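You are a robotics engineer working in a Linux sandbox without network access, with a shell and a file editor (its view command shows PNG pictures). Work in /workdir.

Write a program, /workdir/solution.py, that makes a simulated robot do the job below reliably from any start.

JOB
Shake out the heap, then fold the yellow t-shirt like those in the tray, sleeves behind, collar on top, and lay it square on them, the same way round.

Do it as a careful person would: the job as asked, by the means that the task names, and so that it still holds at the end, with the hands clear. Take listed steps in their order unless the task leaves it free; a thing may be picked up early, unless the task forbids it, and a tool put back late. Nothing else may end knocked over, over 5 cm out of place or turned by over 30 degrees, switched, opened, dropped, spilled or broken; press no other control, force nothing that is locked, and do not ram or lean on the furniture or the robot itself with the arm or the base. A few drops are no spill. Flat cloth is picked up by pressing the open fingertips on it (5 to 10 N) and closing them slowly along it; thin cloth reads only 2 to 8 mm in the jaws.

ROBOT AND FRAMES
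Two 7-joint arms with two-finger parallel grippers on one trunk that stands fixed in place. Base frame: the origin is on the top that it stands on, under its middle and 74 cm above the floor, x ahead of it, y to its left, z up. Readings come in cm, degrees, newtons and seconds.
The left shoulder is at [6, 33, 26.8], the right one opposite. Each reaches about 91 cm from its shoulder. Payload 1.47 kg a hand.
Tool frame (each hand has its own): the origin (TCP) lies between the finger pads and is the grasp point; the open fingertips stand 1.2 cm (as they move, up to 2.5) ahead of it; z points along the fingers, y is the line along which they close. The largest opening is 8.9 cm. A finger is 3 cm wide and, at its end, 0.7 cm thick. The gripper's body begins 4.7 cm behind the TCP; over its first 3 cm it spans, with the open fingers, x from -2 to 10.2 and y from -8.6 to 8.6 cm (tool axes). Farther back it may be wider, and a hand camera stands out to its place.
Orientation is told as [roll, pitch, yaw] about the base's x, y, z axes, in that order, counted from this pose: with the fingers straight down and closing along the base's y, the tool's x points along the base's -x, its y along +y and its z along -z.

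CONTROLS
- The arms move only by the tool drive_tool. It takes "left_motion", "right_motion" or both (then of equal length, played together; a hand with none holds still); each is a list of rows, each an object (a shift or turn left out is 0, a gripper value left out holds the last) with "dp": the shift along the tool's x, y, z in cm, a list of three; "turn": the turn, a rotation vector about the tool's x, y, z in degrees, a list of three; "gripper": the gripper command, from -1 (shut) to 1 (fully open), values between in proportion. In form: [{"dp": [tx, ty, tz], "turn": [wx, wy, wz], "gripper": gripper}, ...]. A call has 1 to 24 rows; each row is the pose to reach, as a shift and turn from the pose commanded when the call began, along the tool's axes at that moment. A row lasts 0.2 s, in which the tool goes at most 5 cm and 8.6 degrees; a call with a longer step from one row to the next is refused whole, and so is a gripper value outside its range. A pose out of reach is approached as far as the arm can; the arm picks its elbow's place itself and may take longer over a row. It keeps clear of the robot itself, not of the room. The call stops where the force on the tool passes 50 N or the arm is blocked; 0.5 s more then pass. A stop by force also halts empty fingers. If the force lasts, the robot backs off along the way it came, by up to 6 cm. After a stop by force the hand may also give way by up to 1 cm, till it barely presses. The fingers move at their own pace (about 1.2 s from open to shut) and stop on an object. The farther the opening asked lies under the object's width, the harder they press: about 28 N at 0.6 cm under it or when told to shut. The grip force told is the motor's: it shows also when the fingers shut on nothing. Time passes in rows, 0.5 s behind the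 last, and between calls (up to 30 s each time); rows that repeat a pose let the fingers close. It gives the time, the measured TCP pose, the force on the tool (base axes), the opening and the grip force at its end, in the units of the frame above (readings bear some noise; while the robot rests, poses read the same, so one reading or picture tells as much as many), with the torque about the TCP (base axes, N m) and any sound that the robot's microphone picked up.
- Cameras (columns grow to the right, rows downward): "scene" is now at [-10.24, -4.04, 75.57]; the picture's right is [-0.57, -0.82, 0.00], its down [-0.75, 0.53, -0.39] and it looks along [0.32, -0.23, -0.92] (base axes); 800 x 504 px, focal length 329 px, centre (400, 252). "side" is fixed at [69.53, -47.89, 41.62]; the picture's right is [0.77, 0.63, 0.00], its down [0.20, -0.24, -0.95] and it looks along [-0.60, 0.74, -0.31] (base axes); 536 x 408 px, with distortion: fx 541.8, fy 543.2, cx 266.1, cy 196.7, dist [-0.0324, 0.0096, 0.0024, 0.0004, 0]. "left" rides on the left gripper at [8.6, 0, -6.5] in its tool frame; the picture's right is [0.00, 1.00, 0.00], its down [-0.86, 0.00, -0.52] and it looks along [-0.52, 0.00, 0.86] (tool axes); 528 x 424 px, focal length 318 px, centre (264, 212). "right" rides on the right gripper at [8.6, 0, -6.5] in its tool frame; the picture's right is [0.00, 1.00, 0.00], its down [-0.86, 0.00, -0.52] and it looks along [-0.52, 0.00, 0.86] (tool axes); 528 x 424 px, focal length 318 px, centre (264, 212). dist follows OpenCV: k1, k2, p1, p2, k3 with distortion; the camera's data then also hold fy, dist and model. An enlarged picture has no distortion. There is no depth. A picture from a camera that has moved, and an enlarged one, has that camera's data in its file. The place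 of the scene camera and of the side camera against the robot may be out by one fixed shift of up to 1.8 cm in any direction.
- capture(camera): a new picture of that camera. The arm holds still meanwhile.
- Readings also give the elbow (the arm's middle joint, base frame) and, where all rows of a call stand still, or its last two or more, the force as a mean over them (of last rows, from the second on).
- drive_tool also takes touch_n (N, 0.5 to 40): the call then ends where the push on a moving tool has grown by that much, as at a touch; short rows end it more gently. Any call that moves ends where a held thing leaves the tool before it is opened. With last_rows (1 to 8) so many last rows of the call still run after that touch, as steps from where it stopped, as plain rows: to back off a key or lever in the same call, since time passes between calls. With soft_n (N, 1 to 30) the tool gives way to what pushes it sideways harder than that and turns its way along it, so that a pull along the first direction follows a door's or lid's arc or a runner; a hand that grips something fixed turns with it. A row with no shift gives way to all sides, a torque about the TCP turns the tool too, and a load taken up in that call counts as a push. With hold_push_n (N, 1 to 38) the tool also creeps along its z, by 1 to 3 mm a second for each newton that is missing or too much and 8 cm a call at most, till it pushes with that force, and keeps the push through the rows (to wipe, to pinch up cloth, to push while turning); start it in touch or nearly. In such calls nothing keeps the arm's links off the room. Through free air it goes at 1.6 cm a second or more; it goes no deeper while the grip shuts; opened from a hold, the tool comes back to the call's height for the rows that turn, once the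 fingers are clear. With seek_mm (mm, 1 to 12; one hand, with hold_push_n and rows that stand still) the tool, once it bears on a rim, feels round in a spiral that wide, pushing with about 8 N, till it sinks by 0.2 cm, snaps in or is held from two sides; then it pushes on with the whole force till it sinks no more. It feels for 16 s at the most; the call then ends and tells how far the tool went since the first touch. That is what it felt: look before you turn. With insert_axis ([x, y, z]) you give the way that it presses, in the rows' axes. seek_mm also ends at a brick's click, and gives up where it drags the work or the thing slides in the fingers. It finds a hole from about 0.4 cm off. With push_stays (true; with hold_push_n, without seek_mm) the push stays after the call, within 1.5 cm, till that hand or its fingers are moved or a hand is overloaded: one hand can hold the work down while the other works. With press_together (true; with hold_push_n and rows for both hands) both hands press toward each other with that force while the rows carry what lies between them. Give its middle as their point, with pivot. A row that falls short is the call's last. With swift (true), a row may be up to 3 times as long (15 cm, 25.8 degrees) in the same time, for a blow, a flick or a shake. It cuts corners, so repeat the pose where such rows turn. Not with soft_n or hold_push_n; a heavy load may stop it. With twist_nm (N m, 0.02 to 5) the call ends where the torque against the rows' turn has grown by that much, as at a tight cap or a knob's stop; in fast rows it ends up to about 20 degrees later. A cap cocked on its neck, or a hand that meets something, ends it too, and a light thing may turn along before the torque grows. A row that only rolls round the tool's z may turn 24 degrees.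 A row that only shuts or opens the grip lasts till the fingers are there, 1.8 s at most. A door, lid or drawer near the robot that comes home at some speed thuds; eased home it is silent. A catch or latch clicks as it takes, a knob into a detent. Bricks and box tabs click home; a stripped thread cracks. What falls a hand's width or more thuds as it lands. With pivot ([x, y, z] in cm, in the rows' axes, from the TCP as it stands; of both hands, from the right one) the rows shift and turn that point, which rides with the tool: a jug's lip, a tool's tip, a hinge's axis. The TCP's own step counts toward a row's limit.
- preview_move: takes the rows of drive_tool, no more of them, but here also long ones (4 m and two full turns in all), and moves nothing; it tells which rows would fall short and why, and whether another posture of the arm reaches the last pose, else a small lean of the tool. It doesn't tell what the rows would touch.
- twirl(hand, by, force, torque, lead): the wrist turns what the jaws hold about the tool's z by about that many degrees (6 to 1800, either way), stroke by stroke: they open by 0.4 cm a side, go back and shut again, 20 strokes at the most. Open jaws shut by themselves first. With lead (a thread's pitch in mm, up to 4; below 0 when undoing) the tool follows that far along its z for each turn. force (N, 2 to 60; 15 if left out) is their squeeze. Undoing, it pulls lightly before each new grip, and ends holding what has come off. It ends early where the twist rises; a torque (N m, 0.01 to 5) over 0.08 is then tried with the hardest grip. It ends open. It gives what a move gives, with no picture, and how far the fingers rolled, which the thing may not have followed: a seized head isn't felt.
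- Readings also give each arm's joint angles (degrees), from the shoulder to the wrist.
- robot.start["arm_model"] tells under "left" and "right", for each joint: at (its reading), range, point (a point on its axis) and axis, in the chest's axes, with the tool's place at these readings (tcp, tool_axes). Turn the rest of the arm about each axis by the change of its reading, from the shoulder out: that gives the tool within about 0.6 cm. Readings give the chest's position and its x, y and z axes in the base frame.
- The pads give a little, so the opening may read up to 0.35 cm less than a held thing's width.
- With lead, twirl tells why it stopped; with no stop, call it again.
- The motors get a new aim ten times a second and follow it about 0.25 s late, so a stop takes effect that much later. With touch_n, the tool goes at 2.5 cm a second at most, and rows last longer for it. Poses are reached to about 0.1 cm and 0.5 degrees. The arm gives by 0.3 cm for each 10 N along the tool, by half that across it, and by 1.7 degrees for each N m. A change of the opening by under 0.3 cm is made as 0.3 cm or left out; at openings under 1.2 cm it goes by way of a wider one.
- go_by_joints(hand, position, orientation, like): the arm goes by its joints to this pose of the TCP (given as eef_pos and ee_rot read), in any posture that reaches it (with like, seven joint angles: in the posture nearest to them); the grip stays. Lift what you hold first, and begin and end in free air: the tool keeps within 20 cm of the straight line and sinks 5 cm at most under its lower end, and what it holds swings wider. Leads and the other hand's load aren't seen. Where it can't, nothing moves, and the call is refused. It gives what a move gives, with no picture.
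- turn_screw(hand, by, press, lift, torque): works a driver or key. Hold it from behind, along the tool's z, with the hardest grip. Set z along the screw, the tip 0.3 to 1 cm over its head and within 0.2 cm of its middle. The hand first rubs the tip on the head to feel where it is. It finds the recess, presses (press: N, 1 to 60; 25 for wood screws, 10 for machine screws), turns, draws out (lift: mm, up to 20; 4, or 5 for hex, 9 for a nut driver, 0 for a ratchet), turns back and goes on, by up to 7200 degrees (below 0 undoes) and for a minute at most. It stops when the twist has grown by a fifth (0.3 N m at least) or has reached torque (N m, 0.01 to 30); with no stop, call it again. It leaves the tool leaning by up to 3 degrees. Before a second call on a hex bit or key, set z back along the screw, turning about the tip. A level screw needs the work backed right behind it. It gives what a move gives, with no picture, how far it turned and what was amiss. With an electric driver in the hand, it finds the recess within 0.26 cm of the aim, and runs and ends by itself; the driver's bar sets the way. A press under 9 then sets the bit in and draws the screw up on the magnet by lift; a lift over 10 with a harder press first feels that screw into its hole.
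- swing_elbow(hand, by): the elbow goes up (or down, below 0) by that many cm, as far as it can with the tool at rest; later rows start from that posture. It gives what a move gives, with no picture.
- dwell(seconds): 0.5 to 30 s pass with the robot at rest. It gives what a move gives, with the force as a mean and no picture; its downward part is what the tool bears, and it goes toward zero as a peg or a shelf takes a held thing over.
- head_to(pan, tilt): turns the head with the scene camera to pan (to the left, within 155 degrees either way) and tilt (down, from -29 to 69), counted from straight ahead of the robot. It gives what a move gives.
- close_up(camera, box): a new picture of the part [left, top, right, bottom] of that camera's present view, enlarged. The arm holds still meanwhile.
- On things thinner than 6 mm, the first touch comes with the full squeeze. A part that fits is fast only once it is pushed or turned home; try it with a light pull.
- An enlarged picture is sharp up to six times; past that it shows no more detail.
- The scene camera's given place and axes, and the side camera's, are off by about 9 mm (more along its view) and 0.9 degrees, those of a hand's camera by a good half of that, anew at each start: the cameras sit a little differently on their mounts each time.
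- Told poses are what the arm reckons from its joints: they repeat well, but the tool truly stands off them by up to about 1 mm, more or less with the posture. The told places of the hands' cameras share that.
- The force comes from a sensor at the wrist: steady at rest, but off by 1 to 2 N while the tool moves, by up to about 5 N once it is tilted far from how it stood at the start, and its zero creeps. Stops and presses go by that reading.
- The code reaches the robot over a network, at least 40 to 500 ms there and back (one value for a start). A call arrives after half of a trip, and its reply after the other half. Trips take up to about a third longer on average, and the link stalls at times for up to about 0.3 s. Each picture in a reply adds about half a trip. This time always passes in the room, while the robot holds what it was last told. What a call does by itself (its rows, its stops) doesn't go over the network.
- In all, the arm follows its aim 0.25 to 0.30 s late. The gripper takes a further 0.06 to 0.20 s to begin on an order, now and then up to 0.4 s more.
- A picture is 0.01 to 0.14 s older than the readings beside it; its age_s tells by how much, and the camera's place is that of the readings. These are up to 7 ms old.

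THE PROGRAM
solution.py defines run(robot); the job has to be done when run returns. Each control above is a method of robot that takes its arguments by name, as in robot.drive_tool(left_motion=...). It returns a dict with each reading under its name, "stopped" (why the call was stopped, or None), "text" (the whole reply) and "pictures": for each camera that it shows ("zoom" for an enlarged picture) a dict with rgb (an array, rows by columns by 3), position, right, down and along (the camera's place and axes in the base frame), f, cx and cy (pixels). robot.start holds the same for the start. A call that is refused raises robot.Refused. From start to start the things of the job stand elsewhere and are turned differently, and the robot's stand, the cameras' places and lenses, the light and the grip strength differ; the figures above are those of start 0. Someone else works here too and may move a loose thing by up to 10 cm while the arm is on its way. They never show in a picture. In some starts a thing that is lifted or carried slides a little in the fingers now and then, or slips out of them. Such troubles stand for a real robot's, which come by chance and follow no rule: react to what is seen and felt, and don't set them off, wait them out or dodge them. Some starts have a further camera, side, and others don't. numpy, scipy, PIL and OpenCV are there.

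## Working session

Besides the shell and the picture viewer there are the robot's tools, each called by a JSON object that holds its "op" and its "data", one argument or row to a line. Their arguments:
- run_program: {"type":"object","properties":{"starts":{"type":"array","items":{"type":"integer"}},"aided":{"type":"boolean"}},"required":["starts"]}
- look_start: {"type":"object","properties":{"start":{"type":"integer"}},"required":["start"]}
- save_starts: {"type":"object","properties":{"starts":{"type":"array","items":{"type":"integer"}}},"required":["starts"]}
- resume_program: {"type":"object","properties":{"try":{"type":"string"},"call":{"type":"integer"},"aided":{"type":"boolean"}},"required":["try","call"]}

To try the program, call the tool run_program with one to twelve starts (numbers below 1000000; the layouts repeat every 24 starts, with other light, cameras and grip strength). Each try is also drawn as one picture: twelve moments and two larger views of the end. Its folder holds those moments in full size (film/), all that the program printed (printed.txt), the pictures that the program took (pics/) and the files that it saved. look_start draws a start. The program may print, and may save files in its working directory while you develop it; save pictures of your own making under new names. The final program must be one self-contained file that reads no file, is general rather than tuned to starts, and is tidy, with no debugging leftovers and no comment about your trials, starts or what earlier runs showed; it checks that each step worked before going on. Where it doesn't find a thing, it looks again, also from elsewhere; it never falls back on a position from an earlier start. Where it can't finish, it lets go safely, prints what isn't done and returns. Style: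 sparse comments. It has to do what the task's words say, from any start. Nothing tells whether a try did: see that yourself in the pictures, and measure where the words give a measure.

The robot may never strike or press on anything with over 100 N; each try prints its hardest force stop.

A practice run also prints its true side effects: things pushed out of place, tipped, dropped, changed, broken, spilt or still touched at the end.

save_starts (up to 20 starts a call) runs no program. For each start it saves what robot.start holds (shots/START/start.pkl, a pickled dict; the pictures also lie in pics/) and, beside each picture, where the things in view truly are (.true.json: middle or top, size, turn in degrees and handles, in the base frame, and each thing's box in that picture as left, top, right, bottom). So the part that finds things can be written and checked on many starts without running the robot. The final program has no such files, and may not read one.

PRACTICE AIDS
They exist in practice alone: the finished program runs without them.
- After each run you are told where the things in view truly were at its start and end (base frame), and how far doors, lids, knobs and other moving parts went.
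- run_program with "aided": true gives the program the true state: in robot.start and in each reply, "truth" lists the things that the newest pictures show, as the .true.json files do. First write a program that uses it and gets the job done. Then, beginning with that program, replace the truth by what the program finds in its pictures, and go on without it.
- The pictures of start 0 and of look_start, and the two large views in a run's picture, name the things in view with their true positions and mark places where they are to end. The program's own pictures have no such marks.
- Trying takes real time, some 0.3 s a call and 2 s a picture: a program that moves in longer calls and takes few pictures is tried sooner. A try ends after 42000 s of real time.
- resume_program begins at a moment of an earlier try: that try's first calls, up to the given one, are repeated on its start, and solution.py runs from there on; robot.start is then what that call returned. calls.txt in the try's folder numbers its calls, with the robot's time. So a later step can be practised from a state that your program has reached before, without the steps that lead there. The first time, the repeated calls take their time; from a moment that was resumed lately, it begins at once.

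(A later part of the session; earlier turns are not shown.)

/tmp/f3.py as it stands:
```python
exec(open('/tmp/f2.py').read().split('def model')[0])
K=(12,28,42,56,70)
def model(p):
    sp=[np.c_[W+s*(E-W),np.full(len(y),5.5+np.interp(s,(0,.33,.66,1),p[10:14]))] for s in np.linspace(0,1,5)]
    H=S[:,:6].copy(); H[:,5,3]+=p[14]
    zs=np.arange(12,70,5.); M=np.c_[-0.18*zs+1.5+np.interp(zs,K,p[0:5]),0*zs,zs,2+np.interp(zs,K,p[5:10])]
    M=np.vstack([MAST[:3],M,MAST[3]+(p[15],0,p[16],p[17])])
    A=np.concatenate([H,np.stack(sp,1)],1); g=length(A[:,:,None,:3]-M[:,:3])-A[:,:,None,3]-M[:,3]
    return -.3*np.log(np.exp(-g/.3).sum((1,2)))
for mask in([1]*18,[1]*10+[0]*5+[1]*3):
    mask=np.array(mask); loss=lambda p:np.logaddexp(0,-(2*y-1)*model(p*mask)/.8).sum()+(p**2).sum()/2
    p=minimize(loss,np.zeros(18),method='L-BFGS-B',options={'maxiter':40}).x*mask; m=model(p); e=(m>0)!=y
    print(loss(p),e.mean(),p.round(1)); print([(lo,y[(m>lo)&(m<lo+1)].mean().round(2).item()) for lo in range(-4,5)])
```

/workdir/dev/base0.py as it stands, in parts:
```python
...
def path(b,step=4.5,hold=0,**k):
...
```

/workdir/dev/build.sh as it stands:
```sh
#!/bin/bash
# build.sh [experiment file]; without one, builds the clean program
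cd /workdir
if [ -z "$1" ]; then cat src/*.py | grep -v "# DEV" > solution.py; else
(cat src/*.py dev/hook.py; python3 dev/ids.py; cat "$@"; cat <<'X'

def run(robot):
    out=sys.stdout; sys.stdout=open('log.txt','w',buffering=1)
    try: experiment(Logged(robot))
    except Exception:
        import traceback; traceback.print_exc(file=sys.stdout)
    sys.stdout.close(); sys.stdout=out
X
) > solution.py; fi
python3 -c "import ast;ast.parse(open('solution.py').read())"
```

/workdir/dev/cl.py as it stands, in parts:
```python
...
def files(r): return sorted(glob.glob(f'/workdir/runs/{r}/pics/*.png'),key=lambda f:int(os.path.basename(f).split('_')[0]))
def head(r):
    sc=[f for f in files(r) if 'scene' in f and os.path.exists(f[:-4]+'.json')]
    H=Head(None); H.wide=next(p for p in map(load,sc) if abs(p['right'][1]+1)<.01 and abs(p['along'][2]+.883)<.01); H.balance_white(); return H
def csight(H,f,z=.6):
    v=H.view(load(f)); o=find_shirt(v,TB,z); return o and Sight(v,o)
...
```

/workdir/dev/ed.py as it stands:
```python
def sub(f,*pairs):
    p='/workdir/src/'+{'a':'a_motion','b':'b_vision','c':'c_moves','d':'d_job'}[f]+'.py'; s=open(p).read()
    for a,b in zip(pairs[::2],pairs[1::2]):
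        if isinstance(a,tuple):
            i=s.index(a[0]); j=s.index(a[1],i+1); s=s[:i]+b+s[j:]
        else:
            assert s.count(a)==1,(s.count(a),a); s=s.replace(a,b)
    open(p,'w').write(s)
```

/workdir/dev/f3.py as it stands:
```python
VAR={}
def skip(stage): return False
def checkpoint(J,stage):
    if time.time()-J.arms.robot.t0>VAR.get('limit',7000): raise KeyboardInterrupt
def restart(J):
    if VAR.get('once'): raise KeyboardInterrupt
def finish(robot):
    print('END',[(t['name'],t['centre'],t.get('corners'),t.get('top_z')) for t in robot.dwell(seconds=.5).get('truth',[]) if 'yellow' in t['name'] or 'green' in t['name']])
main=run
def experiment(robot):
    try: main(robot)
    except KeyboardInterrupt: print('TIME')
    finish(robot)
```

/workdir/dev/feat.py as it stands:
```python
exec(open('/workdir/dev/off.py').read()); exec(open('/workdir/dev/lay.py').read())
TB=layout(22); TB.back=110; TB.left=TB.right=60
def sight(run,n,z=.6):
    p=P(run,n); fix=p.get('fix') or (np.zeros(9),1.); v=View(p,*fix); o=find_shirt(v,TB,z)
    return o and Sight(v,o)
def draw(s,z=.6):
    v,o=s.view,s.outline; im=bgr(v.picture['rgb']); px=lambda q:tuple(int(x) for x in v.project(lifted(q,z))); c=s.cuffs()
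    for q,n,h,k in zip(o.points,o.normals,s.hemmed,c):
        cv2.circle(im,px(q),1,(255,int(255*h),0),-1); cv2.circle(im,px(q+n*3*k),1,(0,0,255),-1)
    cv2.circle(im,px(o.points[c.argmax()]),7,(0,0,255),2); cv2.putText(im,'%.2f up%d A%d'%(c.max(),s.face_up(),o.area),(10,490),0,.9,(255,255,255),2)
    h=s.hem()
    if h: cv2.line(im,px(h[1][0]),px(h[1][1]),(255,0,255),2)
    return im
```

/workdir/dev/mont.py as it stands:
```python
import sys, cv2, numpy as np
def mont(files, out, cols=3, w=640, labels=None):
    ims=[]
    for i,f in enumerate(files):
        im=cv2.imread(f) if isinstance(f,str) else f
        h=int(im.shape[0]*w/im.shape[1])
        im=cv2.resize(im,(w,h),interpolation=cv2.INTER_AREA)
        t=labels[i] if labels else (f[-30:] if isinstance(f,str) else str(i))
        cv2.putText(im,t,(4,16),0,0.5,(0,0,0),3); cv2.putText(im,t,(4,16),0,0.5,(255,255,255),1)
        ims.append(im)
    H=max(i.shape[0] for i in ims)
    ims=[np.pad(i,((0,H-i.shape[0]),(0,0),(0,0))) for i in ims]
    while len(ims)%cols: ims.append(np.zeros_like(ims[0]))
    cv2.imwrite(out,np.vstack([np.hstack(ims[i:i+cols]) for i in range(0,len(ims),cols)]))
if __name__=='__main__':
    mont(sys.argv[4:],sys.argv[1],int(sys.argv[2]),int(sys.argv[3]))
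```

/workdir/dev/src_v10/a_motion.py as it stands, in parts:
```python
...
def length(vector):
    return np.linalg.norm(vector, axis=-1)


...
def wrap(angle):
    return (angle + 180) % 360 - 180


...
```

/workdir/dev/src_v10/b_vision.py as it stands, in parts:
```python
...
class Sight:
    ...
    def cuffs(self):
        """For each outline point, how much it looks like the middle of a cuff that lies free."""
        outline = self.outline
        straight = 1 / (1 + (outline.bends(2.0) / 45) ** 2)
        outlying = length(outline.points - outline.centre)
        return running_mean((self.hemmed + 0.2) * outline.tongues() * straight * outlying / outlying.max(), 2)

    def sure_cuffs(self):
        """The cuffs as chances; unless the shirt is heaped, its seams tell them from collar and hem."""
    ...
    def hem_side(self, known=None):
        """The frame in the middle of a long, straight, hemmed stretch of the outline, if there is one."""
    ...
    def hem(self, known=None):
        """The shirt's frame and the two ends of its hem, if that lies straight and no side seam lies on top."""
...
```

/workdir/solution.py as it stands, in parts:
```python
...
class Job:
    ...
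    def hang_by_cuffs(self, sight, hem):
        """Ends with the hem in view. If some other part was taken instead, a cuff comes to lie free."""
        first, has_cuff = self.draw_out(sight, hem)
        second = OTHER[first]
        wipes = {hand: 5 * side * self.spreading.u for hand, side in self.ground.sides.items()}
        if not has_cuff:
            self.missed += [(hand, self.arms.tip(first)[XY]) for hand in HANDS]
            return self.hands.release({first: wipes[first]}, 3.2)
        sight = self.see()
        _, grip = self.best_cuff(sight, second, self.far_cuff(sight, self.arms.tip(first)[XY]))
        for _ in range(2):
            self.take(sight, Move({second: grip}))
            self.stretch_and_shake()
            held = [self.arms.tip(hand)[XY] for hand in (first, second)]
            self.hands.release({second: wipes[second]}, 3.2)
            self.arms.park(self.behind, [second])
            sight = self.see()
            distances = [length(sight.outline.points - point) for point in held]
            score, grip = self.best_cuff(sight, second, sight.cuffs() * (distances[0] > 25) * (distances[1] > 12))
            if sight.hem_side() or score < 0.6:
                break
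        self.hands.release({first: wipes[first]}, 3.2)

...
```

{"op": "run_program", "data": {
  "starts": [600,601,602,603,604,605,606,607,608,609,610,611]
}}

```text
start 600: the program ran to its end; ended at 307 s after 216 calls; force stops 0; side effects: none; picture: runs/054_start600/film.png
truly, at the start (base frame, cm): yellow t-shirt middle [9.1, -15.7, 3.2], its own corners (two of the hem, then the upper outer ends) [[9.5, -23.6, 0.1], [8.6, -16.4, 0.1], [18.9, -10.8, 0.1], [1.4, -21.2, 0.1]], the middle of its top edge [11.3, -7.3, 0.5], 20% lying open
truly, at the end (base frame, cm): yellow t-shirt middle [-31.2, -22.2, 6.1], its own corners (two of the hem, then the upper outer ends) [[-30.4, -13.9, 5.5], [-25.2, -14.3, 4.8], [-24.5, -22.0, 5.9], [-32.0, -19.2, 5.6]], the middle of its top edge [-28.7, -12.4, 5.2], 25% lying open; folded green t-shirt middle [-31.0, -20.8, 3.6], turned -18.0 degrees; folded blue t-shirt middle [-31.6, -21.0, 1.5], turned -21.0 degrees; clothes tray middle [-31.4, -21.0, 1.3], turned -110.0 degrees
Trying again: the cloth is not in the fingers.
The shirt is folded and lies on the pile.

start 601: the program ran to its end; ended at 312 s after 207 calls; force stops 0; side effects: none; picture: runs/054_start601/film.png
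truly, at the start (base frame, cm): yellow t-shirt middle [14.1, -15.7, 3.2], its own corners (two of the hem, then the upper outer ends) [[14.5, -23.6, 0.1], [13.6, -16.4, 0.1], [23.9, -10.8, 0.1], [6.4, -21.2, 0.1]], the middle of its top edge [16.3, -7.3, 0.5], 20% lying open
truly, at the end (base frame, cm): yellow t-shirt middle [-21.4, -23.2, 6.1], its own corners (two of the hem, then the upper outer ends) [[-24.4, -16.3, 6.5], [-18.9, -13.8, 5.3], [-22.6, -19.7, 6.9], [-21.0, -21.7, 5.2]], the middle of its top edge [-22.4, -12.1, 4.8], 27% lying open; folded green t-shirt middle [-21.3, -22.2, 3.6], turned 9.0 degrees; folded blue t-shirt middle [-22.2, -22.2, 1.5], turned 6.0 degrees; clothes tray middle [-21.5, -22.5, 1.3], turned -82.0 degrees
The shirt is folded and lies on the pile.

start 602: the program ran to its end; ended at 278 s after 202 calls; force stops 0; side effects: none; picture: runs/054_start602/film.png
truly, at the start (base frame, cm): yellow t-shirt middle [14.1, -15.7, 3.2], its own corners (two of the hem, then the upper outer ends) [[14.5, -23.6, 0.1], [13.6, -16.4, 0.1], [23.9, -10.8, 0.1], [6.4, -21.2, 0.1]], the middle of its top edge [16.3, -7.3, 0.5], 20% lying open
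truly, at the end (base frame, cm): yellow t-shirt middle [-23.4, -23.0, 5.9], its own corners (two of the hem, then the upper outer ends) [[-31.0, -17.8, 6.0], [-23.4, -13.8, 4.9], [-19.1, -17.7, 6.6], [-24.1, -18.3, 5.2]], the middle of its top edge [-28.8, -12.6, 4.8], 29% lying open; folded green t-shirt middle [-24.1, -21.2, 3.6], turned 25.0 degrees; folded blue t-shirt middle [-24.2, -21.6, 1.5], turned 22.0 degrees; clothes tray middle [-24.3, -21.6, 1.3], turned -66.0 degrees
The shirt is folded and lies on the pile.

start 603: the program ran to its end; ended at 271 s after 158 calls; force stops 0; side effects: none; picture: runs/054_start603/film.png
truly, at the start (base frame, cm): yellow t-shirt middle [40.7, 9.1, 3.2], its own corners (two of the hem, then the upper outer ends) [[48.6, 9.5, 0.1], [41.4, 8.6, 0.1], [35.8, 18.9, 0.1], [46.2, 1.4, 0.1]], the middle of its top edge [32.3, 11.3, 0.5], 20% lying open; folded green t-shirt middle [45.3, -28.8, 3.6], turned 66.0 degrees
truly, at the end (base frame, cm): yellow t-shirt middle [45.0, -29.1, 5.9], its own corners (two of the hem, then the upper outer ends) [[36.7, -30.4, 5.0], [40.1, -21.8, 5.4], [41.1, -29.5, 5.3], [40.9, -33.0, 5.6]], the middle of its top edge [34.4, -24.2, 4.1], 29% lying open; folded green t-shirt middle [45.3, -28.8, 3.6], turned 66.0 degrees; folded blue t-shirt middle [45.5, -29.7, 1.5], turned 63.0 degrees; clothes tray middle [45.4, -29.2, 1.3], turned -25.0 degrees
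The shirt is folded and lies on the pile.

start 604: the program ran to its end; ended at 295 s after 205 calls; force stops 0; side effects: none; picture: runs/054_start604/film.png
truly, at the start (base frame, cm): yellow t-shirt middle [14.1, -15.7, 3.2], its own corners (two of the hem, then the upper outer ends) [[14.5, -23.6, 0.1], [13.6, -16.4, 0.1], [23.9, -10.8, 0.1], [6.4, -21.2, 0.1]], the middle of its top edge [16.3, -7.3, 0.5], 20% lying open
truly, at the end (base frame, cm): yellow t-shirt middle [-23.2, -17.5, 6.0], its own corners (two of the hem, then the upper outer ends) [[-30.5, -12.3, 4.9], [-23.5, -9.0, 5.2], [-20.1, -14.2, 5.5], [-25.5, -13.5, 5.2]], the middle of its top edge [-28.3, -6.2, 4.7], 29% lying open; folded green t-shirt middle [-23.9, -16.8, 3.6], turned 24.0 degrees; folded blue t-shirt middle [-24.1, -17.1, 1.5], turned 22.0 degrees; clothes tray middle [-24.1, -17.2, 1.3], turned -67.0 degrees
The shirt is folded and lies on the pile.

start 605: the program ran to its end; ended at 322 s after 205 calls; force stops 0; side effects: none; picture: runs/054_start605/film.png
truly, at the start (base frame, cm): yellow t-shirt middle [14.1, -15.7, 3.2], its own corners (two of the hem, then the upper outer ends) [[14.5, -23.6, 0.1], [13.6, -16.4, 0.1], [23.9, -10.8, 0.1], [6.4, -21.2, 0.1]], the middle of its top edge [16.3, -7.3, 0.5], 20% lying open
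truly, at the end (base frame, cm): yellow t-shirt middle [-25.8, -25.8, 5.9], its own corners (two of the hem, then the upper outer ends) [[-29.8, -17.7, 5.2], [-23.4, -16.4, 5.7], [-24.0, -24.1, 5.6], [-29.2, -22.4, 5.6]], the middle of its top edge [-26.9, -14.0, 4.8], 28% lying open; folded green t-shirt middle [-25.6, -23.4, 3.6], turned 5.0 degrees; folded blue t-shirt middle [-26.2, -23.4, 1.5], turned 3.0 degrees; clothes tray middle [-25.9, -23.7, 1.3], turned -86.0 degrees
The shirt is folded and lies on the pile.

start 606: the program ran to its end; ended at 314 s after 220 calls; force stops 0; side effects: none; picture: runs/054_start606/film.png
truly, at the start (base frame, cm): yellow t-shirt middle [14.1, -15.7, 3.2], its own corners (two of the hem, then the upper outer ends) [[14.5, -23.6, 0.1], [13.6, -16.4, 0.1], [23.9, -10.8, 0.1], [6.4, -21.2, 0.1]], the middle of its top edge [16.3, -7.3, 0.5], 20% lying open
truly, at the end (base frame, cm): yellow t-shirt middle [-26.8, -25.1, 5.9], its own corners (two of the hem, then the upper outer ends) [[-31.8, -16.5, 5.7], [-23.8, -15.2, 5.1], [-22.6, -21.3, 5.6], [-31.5, -21.4, 5.7]], the middle of its top edge [-29.6, -14.4, 4.9], 27% lying open; folded green t-shirt middle [-27.1, -23.1, 3.6], turned 11.0 degrees; folded blue t-shirt middle [-28.0, -23.2, 1.5], turned 8.0 degrees; clothes tray middle [-27.3, -23.5, 1.3], turned -80.0 degrees
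Trying again: the cloth is not in the fingers.
The shirt is folded and lies on the pile.

start 607: the program ran to its end; ended at 288 s after 205 calls; force stops 0; side effects: none; picture: runs/054_start607/film.png
truly, at the start (base frame, cm): yellow t-shirt middle [14.1, -15.7, 3.2], its own corners (two of the hem, then the upper outer ends) [[14.5, -23.6, 0.1], [13.6, -16.4, 0.1], [23.9, -10.8, 0.1], [6.4, -21.2, 0.1]], the middle of its top edge [16.3, -7.3, 0.5], 20% lying open
truly, at the end (base frame, cm): yellow t-shirt middle [-28.8, -23.0, 6.0], its own corners (two of the hem, then the upper outer ends) [[-30.4, -13.9, 4.9], [-24.3, -14.3, 5.3], [-25.5, -18.9, 5.7], [-26.5, -21.5, 5.9]], the middle of its top edge [-28.8, -11.6, 4.8], 27% lying open; folded green t-shirt middle [-28.1, -21.4, 3.6], turned -5.0 degrees; folded blue t-shirt middle [-28.0, -21.5, 1.5], turned -8.0 degrees; clothes tray middle [-28.5, -21.6, 1.3], turned -97.0 degrees
The shirt is folded and lies on the pile.

start 608: the program ran to its end; ended at 307 s after 204 calls; force stops 0; side effects: none; picture: runs/054_start608/film.png
truly, at the start (base frame, cm): yellow t-shirt middle [14.1, -15.7, 3.2], its own corners (two of the hem, then the upper outer ends) [[14.5, -23.6, 0.1], [13.6, -16.4, 0.1], [23.9, -10.8, 0.1], [6.4, -21.2, 0.1]], the middle of its top edge [16.3, -7.3, 0.5], 20% lying open
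truly, at the end (base frame, cm): yellow t-shirt middle [-19.3, -24.1, 6.0], its own corners (two of the hem, then the upper outer ends) [[-23.2, -15.7, 5.0], [-16.2, -14.5, 5.1], [-16.1, -20.1, 5.7], [-24.3, -21.0, 5.9]], the middle of its top edge [-21.1, -12.9, 4.8], 26% lying open; folded green t-shirt middle [-19.6, -21.9, 3.6], turned 3.0 degrees; folded blue t-shirt middle [-20.1, -21.9, 1.5], turned 1.0 degrees; clothes tray middle [-19.9, -22.2, 1.3], turned -88.0 degrees
The shirt is folded and lies on the pile.

start 609: the program ran to its end; ended at 860 s after 472 calls; force stops 0; side effects: none; picture: runs/054_start609/film.png
truly, at the start (base frame, cm): yellow t-shirt middle [50.7, 9.1, 3.2], its own corners (two of the hem, then the upper outer ends) [[58.6, 9.5, 0.1], [51.4, 8.6, 0.1], [45.8, 18.9, 0.1], [56.2, 1.4, 0.1]], the middle of its top edge [42.3, 11.3, 0.5], 20% lying open; folded green t-shirt middle [54.1, -27.3, 3.6], turned 65.0 degrees; folded blue t-shirt middle [54.3, -28.2, 1.5], turned 63.0 degrees; clothes tray middle [54.2, -27.7, 1.3], turned -26.0 degrees
truly, at the end (base frame, cm): yellow t-shirt middle [54.8, -27.7, 5.9], its own corners (two of the hem, then the upper outer ends) [[45.0, -29.8, 4.8], [50.0, -19.8, 5.8], [52.4, -26.3, 5.4], [51.4, -30.9, 5.6]], the middle of its top edge [43.4, -24.0, 5.1], 30% lying open; folded green t-shirt middle [54.1, -27.3, 3.6], turned 65.0 degrees; folded blue t-shirt middle [54.3, -28.2, 1.5], turned 63.0 degrees; clothes tray middle [54.2, -27.7, 1.3], turned -26.0 degrees
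The shirt is folded and lies on the pile.

start 610: the program ran to its end; ended at 331 s after 204 calls; force stops 0; side effects: none; picture: runs/054_start610/film.png
truly, at the start (base frame, cm): yellow t-shirt middle [14.1, -15.7, 3.2], its own corners (two of the hem, then the upper outer ends) [[14.5, -23.6, 0.1], [13.6, -16.4, 0.1], [23.9, -10.8, 0.1], [6.4, -21.2, 0.1]], the middle of its top edge [16.3, -7.3, 0.5], 20% lying open
truly, at the end (base frame, cm): yellow t-shirt middle [-27.0, -22.5, 6.0], its own corners (two of the hem, then the upper outer ends) [[-32.7, -14.6, 5.0], [-24.4, -14.0, 4.9], [-21.6, -16.7, 6.4], [-25.5, -17.7, 5.5]], the middle of its top edge [-28.4, -11.0, 4.8], 29% lying open; folded green t-shirt middle [-27.2, -21.1, 3.6], turned 9.0 degrees; folded blue t-shirt middle [-28.1, -21.1, 1.5], turned 6.0 degrees; clothes tray middle [-27.5, -21.4, 1.3], turned -82.0 degrees
The shirt is folded and lies on the pile.

start 611: the program ran to its end; ended at 293 s after 209 calls; force stops 0; side effects: none; picture: runs/054_start611/film.png
truly, at the start (base frame, cm): yellow t-shirt middle [14.1, -15.7, 3.2], its own corners (two of the hem, then the upper outer ends) [[14.5, -23.6, 0.1], [13.6, -16.4, 0.1], [23.9, -10.8, 0.1], [6.4, -21.2, 0.1]], the middle of its top edge [16.3, -7.3, 0.5], 20% lying open
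truly, at the end (base frame, cm): yellow t-shirt middle [-21.5, -21.8, 6.0], its own corners (two of the hem, then the upper outer ends) [[-26.2, -15.8, 5.3], [-18.5, -15.8, 5.3], [-18.1, -17.4, 5.9], [-22.6, -18.4, 5.2]], the middle of its top edge [-21.2, -8.7, 4.2], 29% lying open; folded green t-shirt middle [-21.1, -20.5, 3.6], turned 2.0 degrees; folded blue t-shirt middle [-21.5, -20.7, 1.5], turned -1.0 degrees; clothes tray middle [-21.4, -20.8, 1.3], turned -90.0 degrees
The shirt is folded and lies on the pile.
```

```bash
cd /workdir && python3 dev/end.py 054 | grep -v ^packet
```

```text
054_start600 edges [-0.3 -0.5 -0.5 -1.1] skew 2.7 size [17.9 21. ] pile [18.9 23. ] fill 0.91 jut 0.3
054_start601 edges [ 0.6 -0.7  0.2 -0.1] skew 1.7 size [19.7 22.1] pile [18.9 22.7] fill 0.85 jut 0.7
054_start602 edges [ 0.7  0.2 -0.2  0.2] skew 1.9 size [19.6 23.1] pile [19.  22.8] fill 0.87 jut 0.3
054_start603 edges [ 0.8 -2.   0.6  1.8] skew 0.7 size [19.9 21.8] pile [18.5 22.1] fill 0.88 jut 0.6
054_start604 edges [ 0.1 -0.5  0.3  1. ] skew 0.2 size [20.1 24.1] pile [19.7 23.6] fill 0.89 jut 0.6
054_start605 edges [-0.2  0.4  0.3 -0.3] skew -1.4 size [19.2 23.6] pile [19.3 23.3] fill 0.88 jut 0.5
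054_start606 edges [-0.4  0.  -0.1 -0.6] skew -0.3 size [18.2 21.8] pile [18.8 22.5] fill 0.87 jut 0.4
054_start607 edges [ 0.4 -0.1 -0.2  0. ] skew -2.0 size [19.2 23. ] pile [18.9 22.9] fill 0.87 jut 0.4
054_start608 edges [-0.4  0.2 -0.  -0.4] skew 1.3 size [18.6 22.6] pile [19. 23.] fill 0.88 jut 0.4
054_start609 edges [ 1.1 -1.2  0.4  1.3] skew 3.4 size [20.3 22.3] pile [18.8 22.8] fill 0.87 jut 0.3
054_start610 edges [ 0.8 -0.1  0.2  0.3] skew -1.0 size [20.1 23.1] pile [19.1 23. ] fill 0.87 jut 0.7
054_start611 edges [ 0.9 -0.1 -0.3  1.7] skew -2.5 size [19.1 24.3] pile [18.8 22.8] fill 0.88 jut 0.6
```

View /workdir/view/a.jpg

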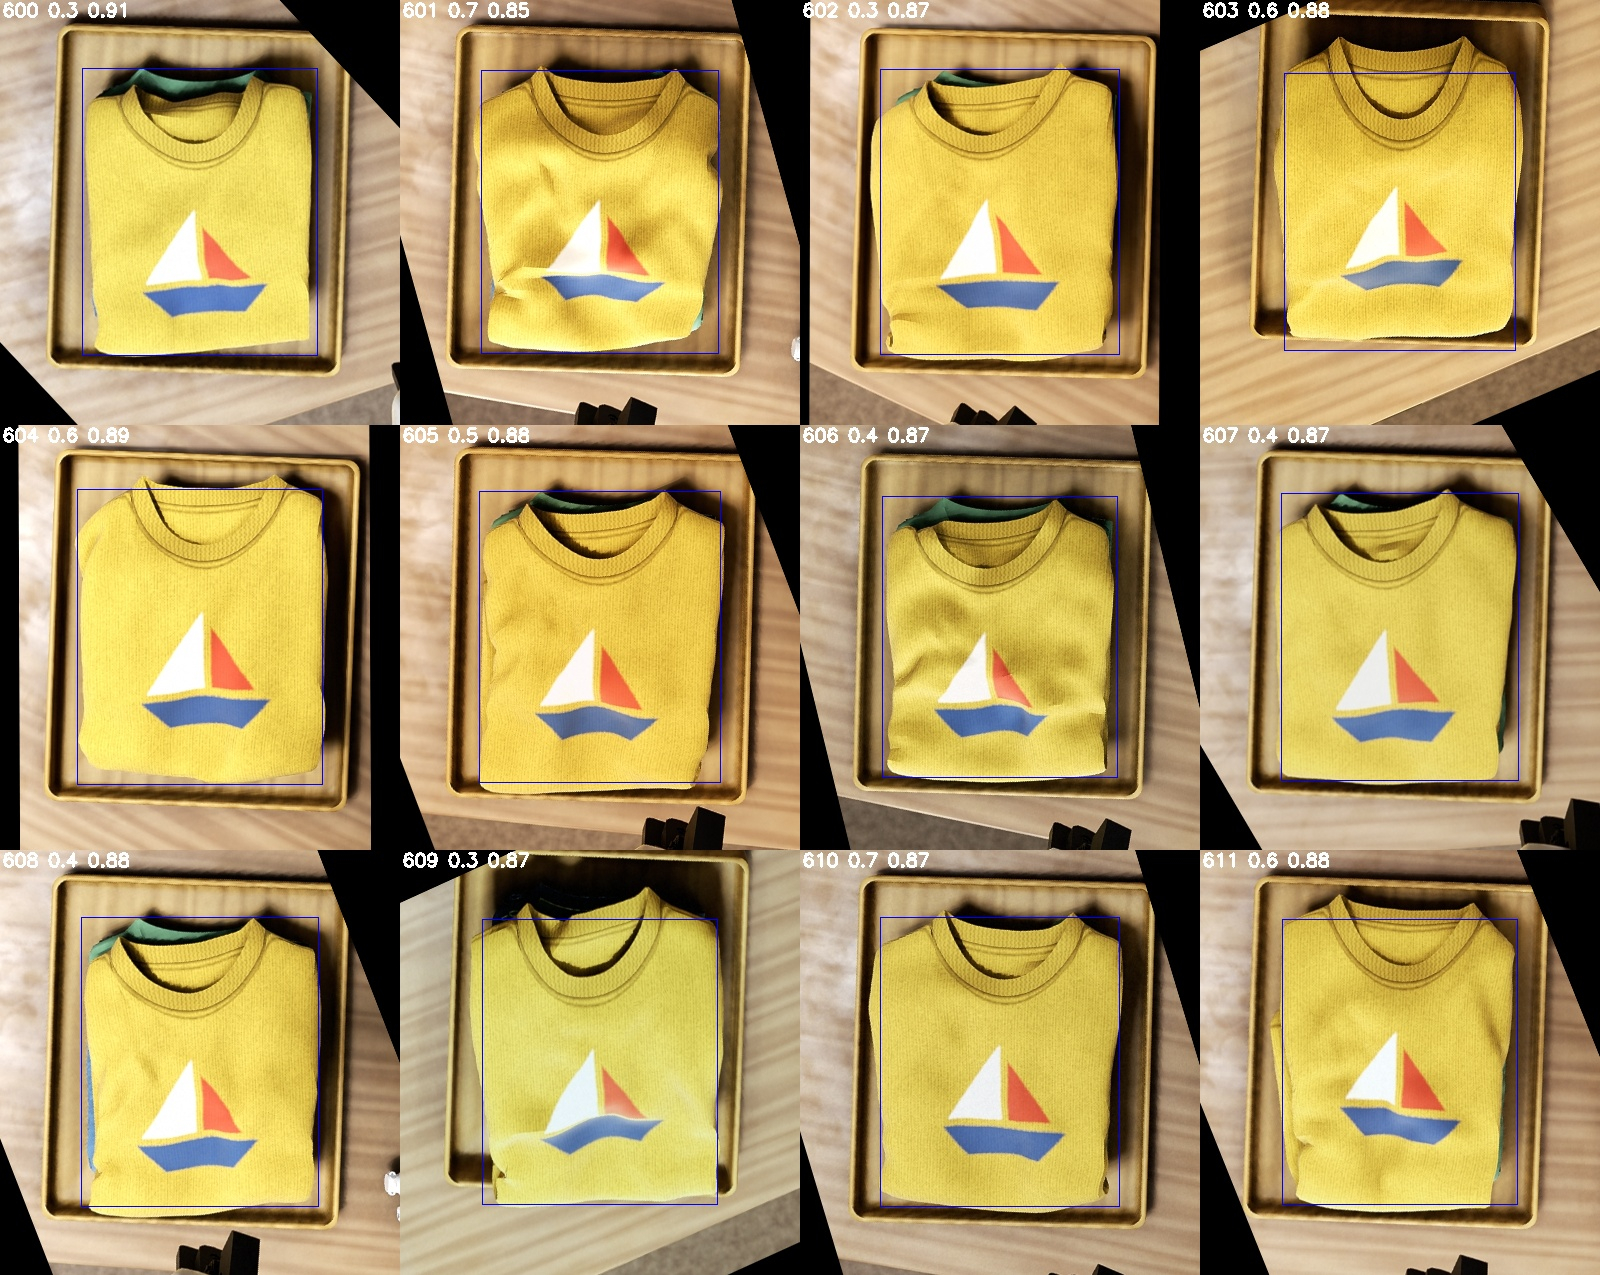

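```bash
cd /workdir && cat dev/zz.py | head -20; ls runs/054_start609/pics | grep -c zoom; python3 dev/zz.py 7 270 054_start609:3:45
```

```text
# zz.py cols w RUN:a:b ... : zoom pictures a..b (python slice) of clean runs
import sys,glob,os; sys.path.insert(0,'/workdir/dev')
from mont import mont
fs=[]
for a in sys.argv[3:]:
    r,i,j=a.split(':'); z=sorted(glob.glob(f'/workdir/runs/{r}/pics/*zoom.png'),key=lambda f:int(os.path.basename(f).split('_')[0])); fs+=z[int(i) if i else None:int(j) if j else None]
mont(fs,'/workdir/view/a.jpg',int(sys.argv[1]),int(sys.argv[2]),[f.split('/')[3][9:]+' '+os.path.basename(f)[:3] for f in fs])
86
```

View /workdir/view/a.jpg

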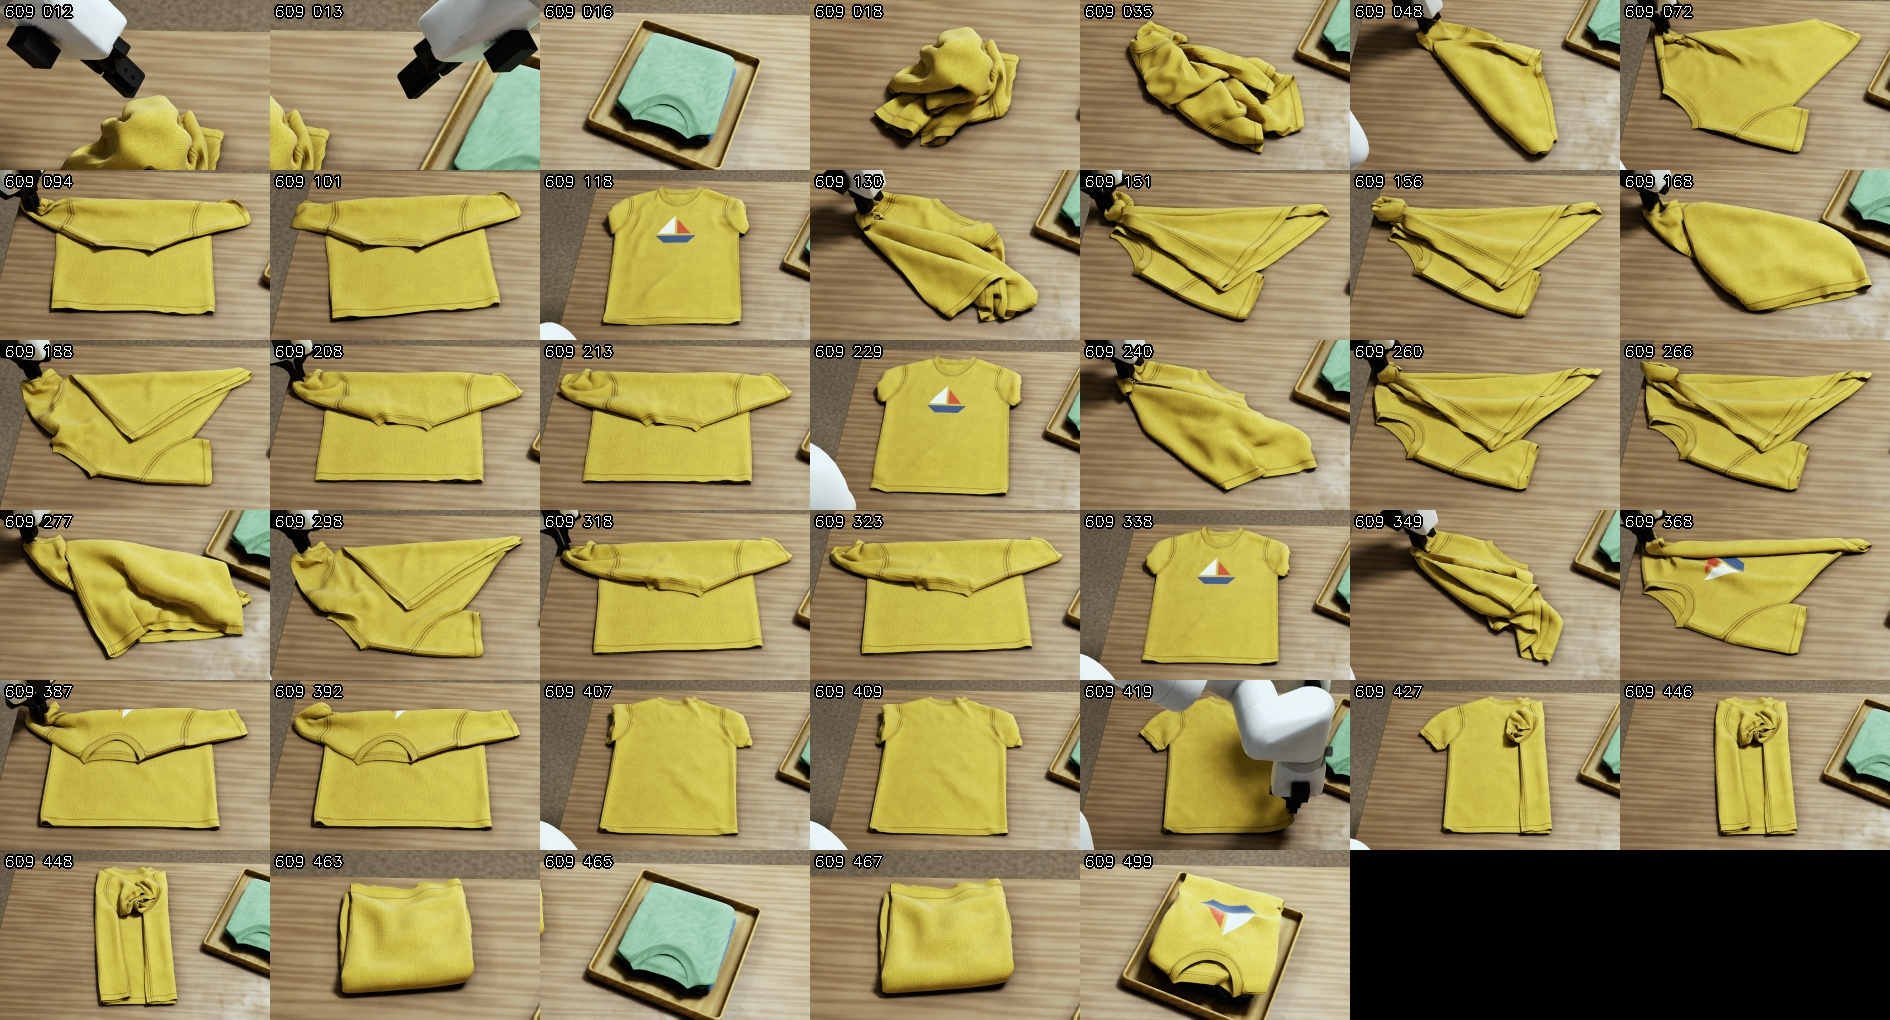

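```bash
cd /workdir && cat > dev/x7.py <<'E'
exec(open('/workdir/dev/cl.py').read())
r='054_start609'; H=head(r)
for n in (72,94,151,188,208,260,298,318,368,387):
    f=[x for x in files(r) if os.path.basename(x).startswith('%03d'%n) and 'zoom' in x][0]
    s=csight(H,f); h=s.hem_side(); c=s.cuffs(); k=s.sure_cuffs()
    print(n,'hem_side',h and (h.origin,round(h.angle)),'hem',s.hem() is not None,'cuff %.2f'%c.max(),s.outline.points[c.argmax()],'sure %.2f'%k.max(),s.outline.points[k.argmax()])
E
python3 dev/x7.py
cat > dev/x8.py <<'E'
# the sight after each stretch_and_shake in dev runs
exec(open('/workdir/dev/cl.py').read())
def nums(l): return [float(x) for x in re.findall(r'-?\d+\.?\d*(?:e-?\d+)?',l)]
for pre in sys.argv[1:]:
  for d in sorted(glob.glob('/workdir/runs/'+pre+'*')):
    r=os.path.basename(d); w=0
    if not os.path.exists(d+'/log.txt'): continue
    for l in open(d+'/log.txt'):
        if l[0]=='#': n=int(l.split()[0][1:])
        if l.startswith('STAGE'): w=0
        if l.startswith('span'): w=1; sp=nums(l)[0]
        if l.startswith('SEE') and w==1: w=2; m=n
        if l.startswith('cuff') and w==2:
            w=0; s=sight(r,m); x=nums(l); h=s.hem_side(); near=length(s.outline.points-x[1:3])<3
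            print(r,m,'span %.0f score %.2f sure %.2f'%(sp,x[0],s.sure_cuffs()[near].max(initial=0)),'side',int(h is not None),'hem',int(s.hem() is not None),'ang',h and round(wrap(h.angle-(180 if h.origin[0]<0 else 0))))
E
python3 dev/x8.py 050 051 052 053 > /tmp/x8.txt; wc -l /tmp/x8.txt; grep -c "side 1 hem 1" /tmp/x8.txt; echo; grep "side 1 hem 1" /tmp/x8.txt | awk '$6>0.55' | head -20; echo; grep -v "side 1 hem 1" /tmp/x8.txt | head -80
```

```text
72 hem_side None hem False cuff 0.86 [39.2  1.9] sure 0.98 [39.2  1.9]
94 hem_side (array([41.2, 13.8]), -3) hem True cuff 0.98 [66.  -9.2] sure 0.96 [66.  -9.2]
151 hem_side (array([67.6, 17.2]), 179) hem False cuff 0.59 [45.   5.6] sure 0.90 [45.   5.6]
188 hem_side None hem False cuff 0.83 [45.8  0.4] sure 0.98 [45.8  0.4]
208 hem_side (array([41.8, 14.8]), 0) hem True cuff 0.29 [41.8 26.5] sure 0.80 [68.6 36. ]
260 hem_side (array([57.7,  0.9]), 45) hem False cuff 0.74 [43.7  5.6] sure 0.98 [43.7  5.6]
298 hem_side None hem False cuff 0.80 [45.4  0.8] sure 0.98 [45.4  0.8]
318 hem_side (array([40.8, 13.6]), 2) hem True cuff 0.36 [41.3 -1.4] sure 0.81 [ 66.1 -10.1]
368 hem_side None hem False cuff 0.72 [45.9  4.4] sure 0.98 [45.9  4.4]
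387 hem_side (array([41.3, 13.6]), -1) hem True cuff 1.02 [66.6 -6. ] sure 0.98 [66.6 -6. ]
183 /tmp/x8.txt
95

051_start507 208 span 46 score 0.82 sure 0.96 side 1 hem 1 ang -75
052_start545 421 span 42 score 0.72 sure 0.97 side 1 hem 1 ang -56
052_start545 571 span 52 score 0.82 sure 0.97 side 1 hem 1 ang -38
052_start574 222 span 44 score 0.68 sure 0.94 side 1 hem 1 ang -19

050_start484 115 span 52 score 0.80 sure 0.98 side 0 hem 0 ang None
050_start488 83 span 51 score 0.79 sure 0.98 side 0 hem 0 ang None
051_start504 204 span 52 score 0.87 sure 0.97 side 1 hem 0 ang -54
051_start504 244 span 52 score 0.05 sure 0.09 side 0 hem 0 ang None
051_start504 455 span 50 score 0.86 sure 0.97 side 0 hem 0 ang None
051_start504 531 span 47 score 0.37 sure 0.95 side 0 hem 0 ang None
051_start505 257 span 39 score 0.56 sure 0.98 side 0 hem 0 ang None
051_start505 361 span 52 score 0.76 sure 0.75 side 0 hem 0 ang None
051_start505 380 span 53 score 0.83 sure 0.97 side 1 hem 0 ang 45
051_start506 80 span 51 score 0.75 sure 0.98 side 0 hem 0 ang None
051_start506 274 span 47 score 0.85 sure 0.98 side 0 hem 0 ang None
051_start506 294 span 34 score 0.54 sure 0.00 side 0 hem 0 ang None
051_start506 330 span 50 score 0.15 sure 0.01 side 1 hem 0 ang -28
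051_start508 328 span 48 score 0.28 sure 0.02 side 1 hem 0 ang -19
051_start511 255 span 49 score 0.79 sure 0.96 side 0 hem 0 ang None
051_start511 275 span 51 score 0.85 sure 0.97 side 0 hem 0 ang None
051_start512 256 span 43 score 0.72 sure 0.95 side 1 hem 0 ang 13
051_start512 292 span 50 score 0.25 sure 0.02 side 1 hem 0 ang -43
051_start512 435 span 43 score 0.25 sure 0.62 side 1 hem 0 ang -65
051_start517 271 span 49 score 0.96 sure 0.98 side 0 hem 0 ang None
051_start521 253 span 44 score 0.93 sure 0.98 side 0 hem 0 ang None
051_start521 273 span 39 score 0.41 sure 0.00 side 0 hem 0 ang None
051_start523 256 span 46 score 0.89 sure 0.98 side 0 hem 0 ang None
051_start523 276 span 31 score 0.78 sure 0.17 side 0 hem 0 ang None
051_start526 255 span 47 score 0.10 sure 0.58 side 0 hem 0 ang None
051_start526 290 span 47 score 0.17 sure 0.63 side 1 hem 0 ang -51
052_start528 254 span 48 score 0.78 sure 0.96 side 1 hem 0 ang -60
052_start528 291 span 49 score 0.79 sure 0.98 side 0 hem 0 ang None
052_start529 253 span 46 score 0.21 sure 0.12 side 0 hem 0 ang None
052_start529 344 span 51 score 0.04 sure 0.05 side 0 hem 0 ang None
052_start529 437 span 44 score 0.20 sure 0.00 side 1 hem 0 ang -27
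052_start529 473 span 45 score 0.16 sure 0.00 side 1 hem 0 ang -33
052_start529 509 span 53 score 0.59 sure 0.97 side 1 hem 0 ang -29
052_start531 48 span 49 score 0.44 sure 0.68 side 1 hem 0 ang -60
052_start531 83 span 48 score 0.09 sure 0.04 side 0 hem 0 ang None
052_start531 119 span 53 score 0.77 sure 0.98 side 0 hem 0 ang None
052_start531 293 span 42 score 0.09 sure 0.19 side 0 hem 0 ang None
052_start531 329 span 46 score 0.09 sure 0.23 side 0 hem 0 ang None
052_start531 375 span 51 score 0.20 sure 0.17 side 0 hem 0 ang None
052_start531 411 span 46 score 0.22 sure 0.03 side 0 hem 0 ang None
052_start531 546 span 52 score 0.23 sure 0.59 side 1 hem 0 ang 51
052_start531 581 span 52 score 0.72 sure 0.97 side 1 hem 0 ang 20
052_start531 616 span 52 score 0.83 sure 0.98 side 1 hem 0 ang -45
052_start531 652 span 49 score 0.79 sure 0.98 side 0 hem 0 ang None
052_start532 252 span 52 score 0.90 sure 0.98 side 0 hem 0 ang None
052_start532 272 span 34 score 0.24 sure 0.04 side 1 hem 0 ang -102
052_start535 247 span 50 score 0.29 sure 0.61 side 1 hem 0 ang -64
052_start535 300 span 49 score 0.16 sure 0.64 side 1 hem 0 ang -69
052_start535 386 span 54 score 0.85 sure 0.98 side 0 hem 0 ang None
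052_start535 498 span 54 score 0.80 sure 0.98 side 0 hem 0 ang None
052_start535 589 span 50 score 0.77 sure 0.97 side 0 hem 0 ang None
052_start535 681 span 53 score 0.56 sure 0.83 side 1 hem 0 ang -72
052_start537 271 span 50 score 0.87 sure 0.98 side 1 hem 0 ang 33
052_start537 328 span 54 score 0.80 sure 0.98 side 1 hem 0 ang 50
052_start537 378 span 50 score 0.85 sure 0.98 side 0 hem 0 ang None
052_start537 463 span 45 score 0.80 sure 0.98 side 0 hem 0 ang None
052_start541 255 span 50 score 0.90 sure 0.97 side 0 hem 0 ang None
052_start541 275 span 33 score 0.46 sure 0.04 side 0 hem 0 ang None
052_start541 313 span 52 score 0.88 sure 0.97 side 0 hem 0 ang None
052_start541 334 span 35 score 0.46 sure 0.02 side 1 hem 0 ang -153
052_start545 271 span 44 score 0.26 sure 0.00 side 0 hem 0 ang None
052_start545 307 span 47 score 0.24 sure 0.02 side 1 hem 0 ang -38
052_start545 367 span 47 score 0.22 sure 0.01 side 1 hem 0 ang -28
052_start545 509 span 48 score 0.42 sure 0.02 side 1 hem 0 ang 7
052_start545 695 span 47 score 0.73 sure 0.98 side 0 hem 0 ang None
052_start545 717 span 33 score 0.55 sure 0.00 side 0 hem 0 ang None
052_start547 255 span 51 score 0.19 sure 0.49 side 0 hem 0 ang None
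052_start547 292 span 50 score 0.16 sure 0.39 side 0 hem 0 ang None
052_start547 329 span 48 score 0.56 sure 0.98 side 1 hem 0 ang 9
052_start547 366 span 51 score 0.79 sure 0.97 side 0 hem 0 ang None
052_start547 386 span 46 score 0.34 sure 0.10 side 1 hem 0 ang 14
052_start547 597 span 53 score 0.79 sure 0.98 side 0 hem 0 ang None
052_start550 131 span 50 score 0.76 sure 0.97 side 0 hem 0 ang None
052_start550 305 span 48 score 0.11 sure 0.72 side 0 hem 0 ang None
052_start550 395 span 44 score 0.18 sure 0.04 side 0 hem 0 ang None
052_start550 430 span 49 score 0.15 sure 0.34 side 0 hem 0 ang None
052_start550 465 span 52 score 0.43 sure 0.61 side 1 hem 0 ang 53
052_start550 500 span 53 score 0.81 sure 0.97 side 0 hem 0 ang None
052_start574 186 span 21 score 0.00 sure 0.11 side 0 hem 0 ang None
052_start574 410 span 36 score 0.32 sure 0.10 side 1 hem 0 ang -55
```

```bash
cd /workdir && python3 - <<'E'
exec(open('dev/ed.py').read())
sub('d','''            if sight.hem_side() or score < 0.6:''','''            if sight.hem() or score < 0.55:''')
E
dev/build.sh && python3 dev/mock.py | tail -2; awk 'length>120' solution.py; rm -rf dev/src_v11; cp -r src dev/src_v11; grep -n "print(\|#" solution.py | head -20; python3 - <<'E'
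import ast,re,collections
s=open('/workdir/solution.py').read(); t=ast.parse(s)
names=collections.Counter(re.findall(r'[A-Za-z_]\w*',s))
defs=[n.name for n in ast.walk(t) if isinstance(n,(ast.FunctionDef,ast.ClassDef))]+[n.id for n in ast.walk(t) if isinstance(n,ast.Name) and isinstance(n.ctx,ast.Store)]+[n.attr for n in ast.walk(t) if isinstance(n,ast.Attribute) and isinstance(n.ctx,ast.Store)]
print('used once:',sorted({d for d in defs if names[d]<2}))
for f in ast.walk(t):
    if isinstance(f,ast.FunctionDef):
        loads={n.id for n in ast.walk(f) if isinstance(n,ast.Name) and isinstance(n.ctx,ast.Load)}
        st={n.id for n in ast.walk(f) if isinstance(n,ast.Name) and isinstance(n.ctx,ast.Store)}|{a.arg for a in f.args.args}
        u=st-loads-{'_','self'}
        if u: print(f.name,u)
E
```

```text
The shirt is folded and lies on the pile.
4.283918142318726
24:# A pose is [x, y, z, heading of the tool's x, lean of the wrist to x and to y, opening].
802:    def chest_print(self):
810:        return len(self.chest_print()) > 45
942:# Distance from the end and height, as shares of the hanging length, that lay cloth down without a ruck.
1314:        points, chest = sight.outline.points, sight.chest_print()
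1525:            print(f"Letting go early: {setback}.")
1584:                print(f"Trying again: {setback}.")
1601:                print(f"Starting over: {spoilt}.")
1610:        print("The shirt is folded and lies on the pile.")
1614:        print(f"The shirt is not neatly folded on the pile: {reason}.")
used once: []
```

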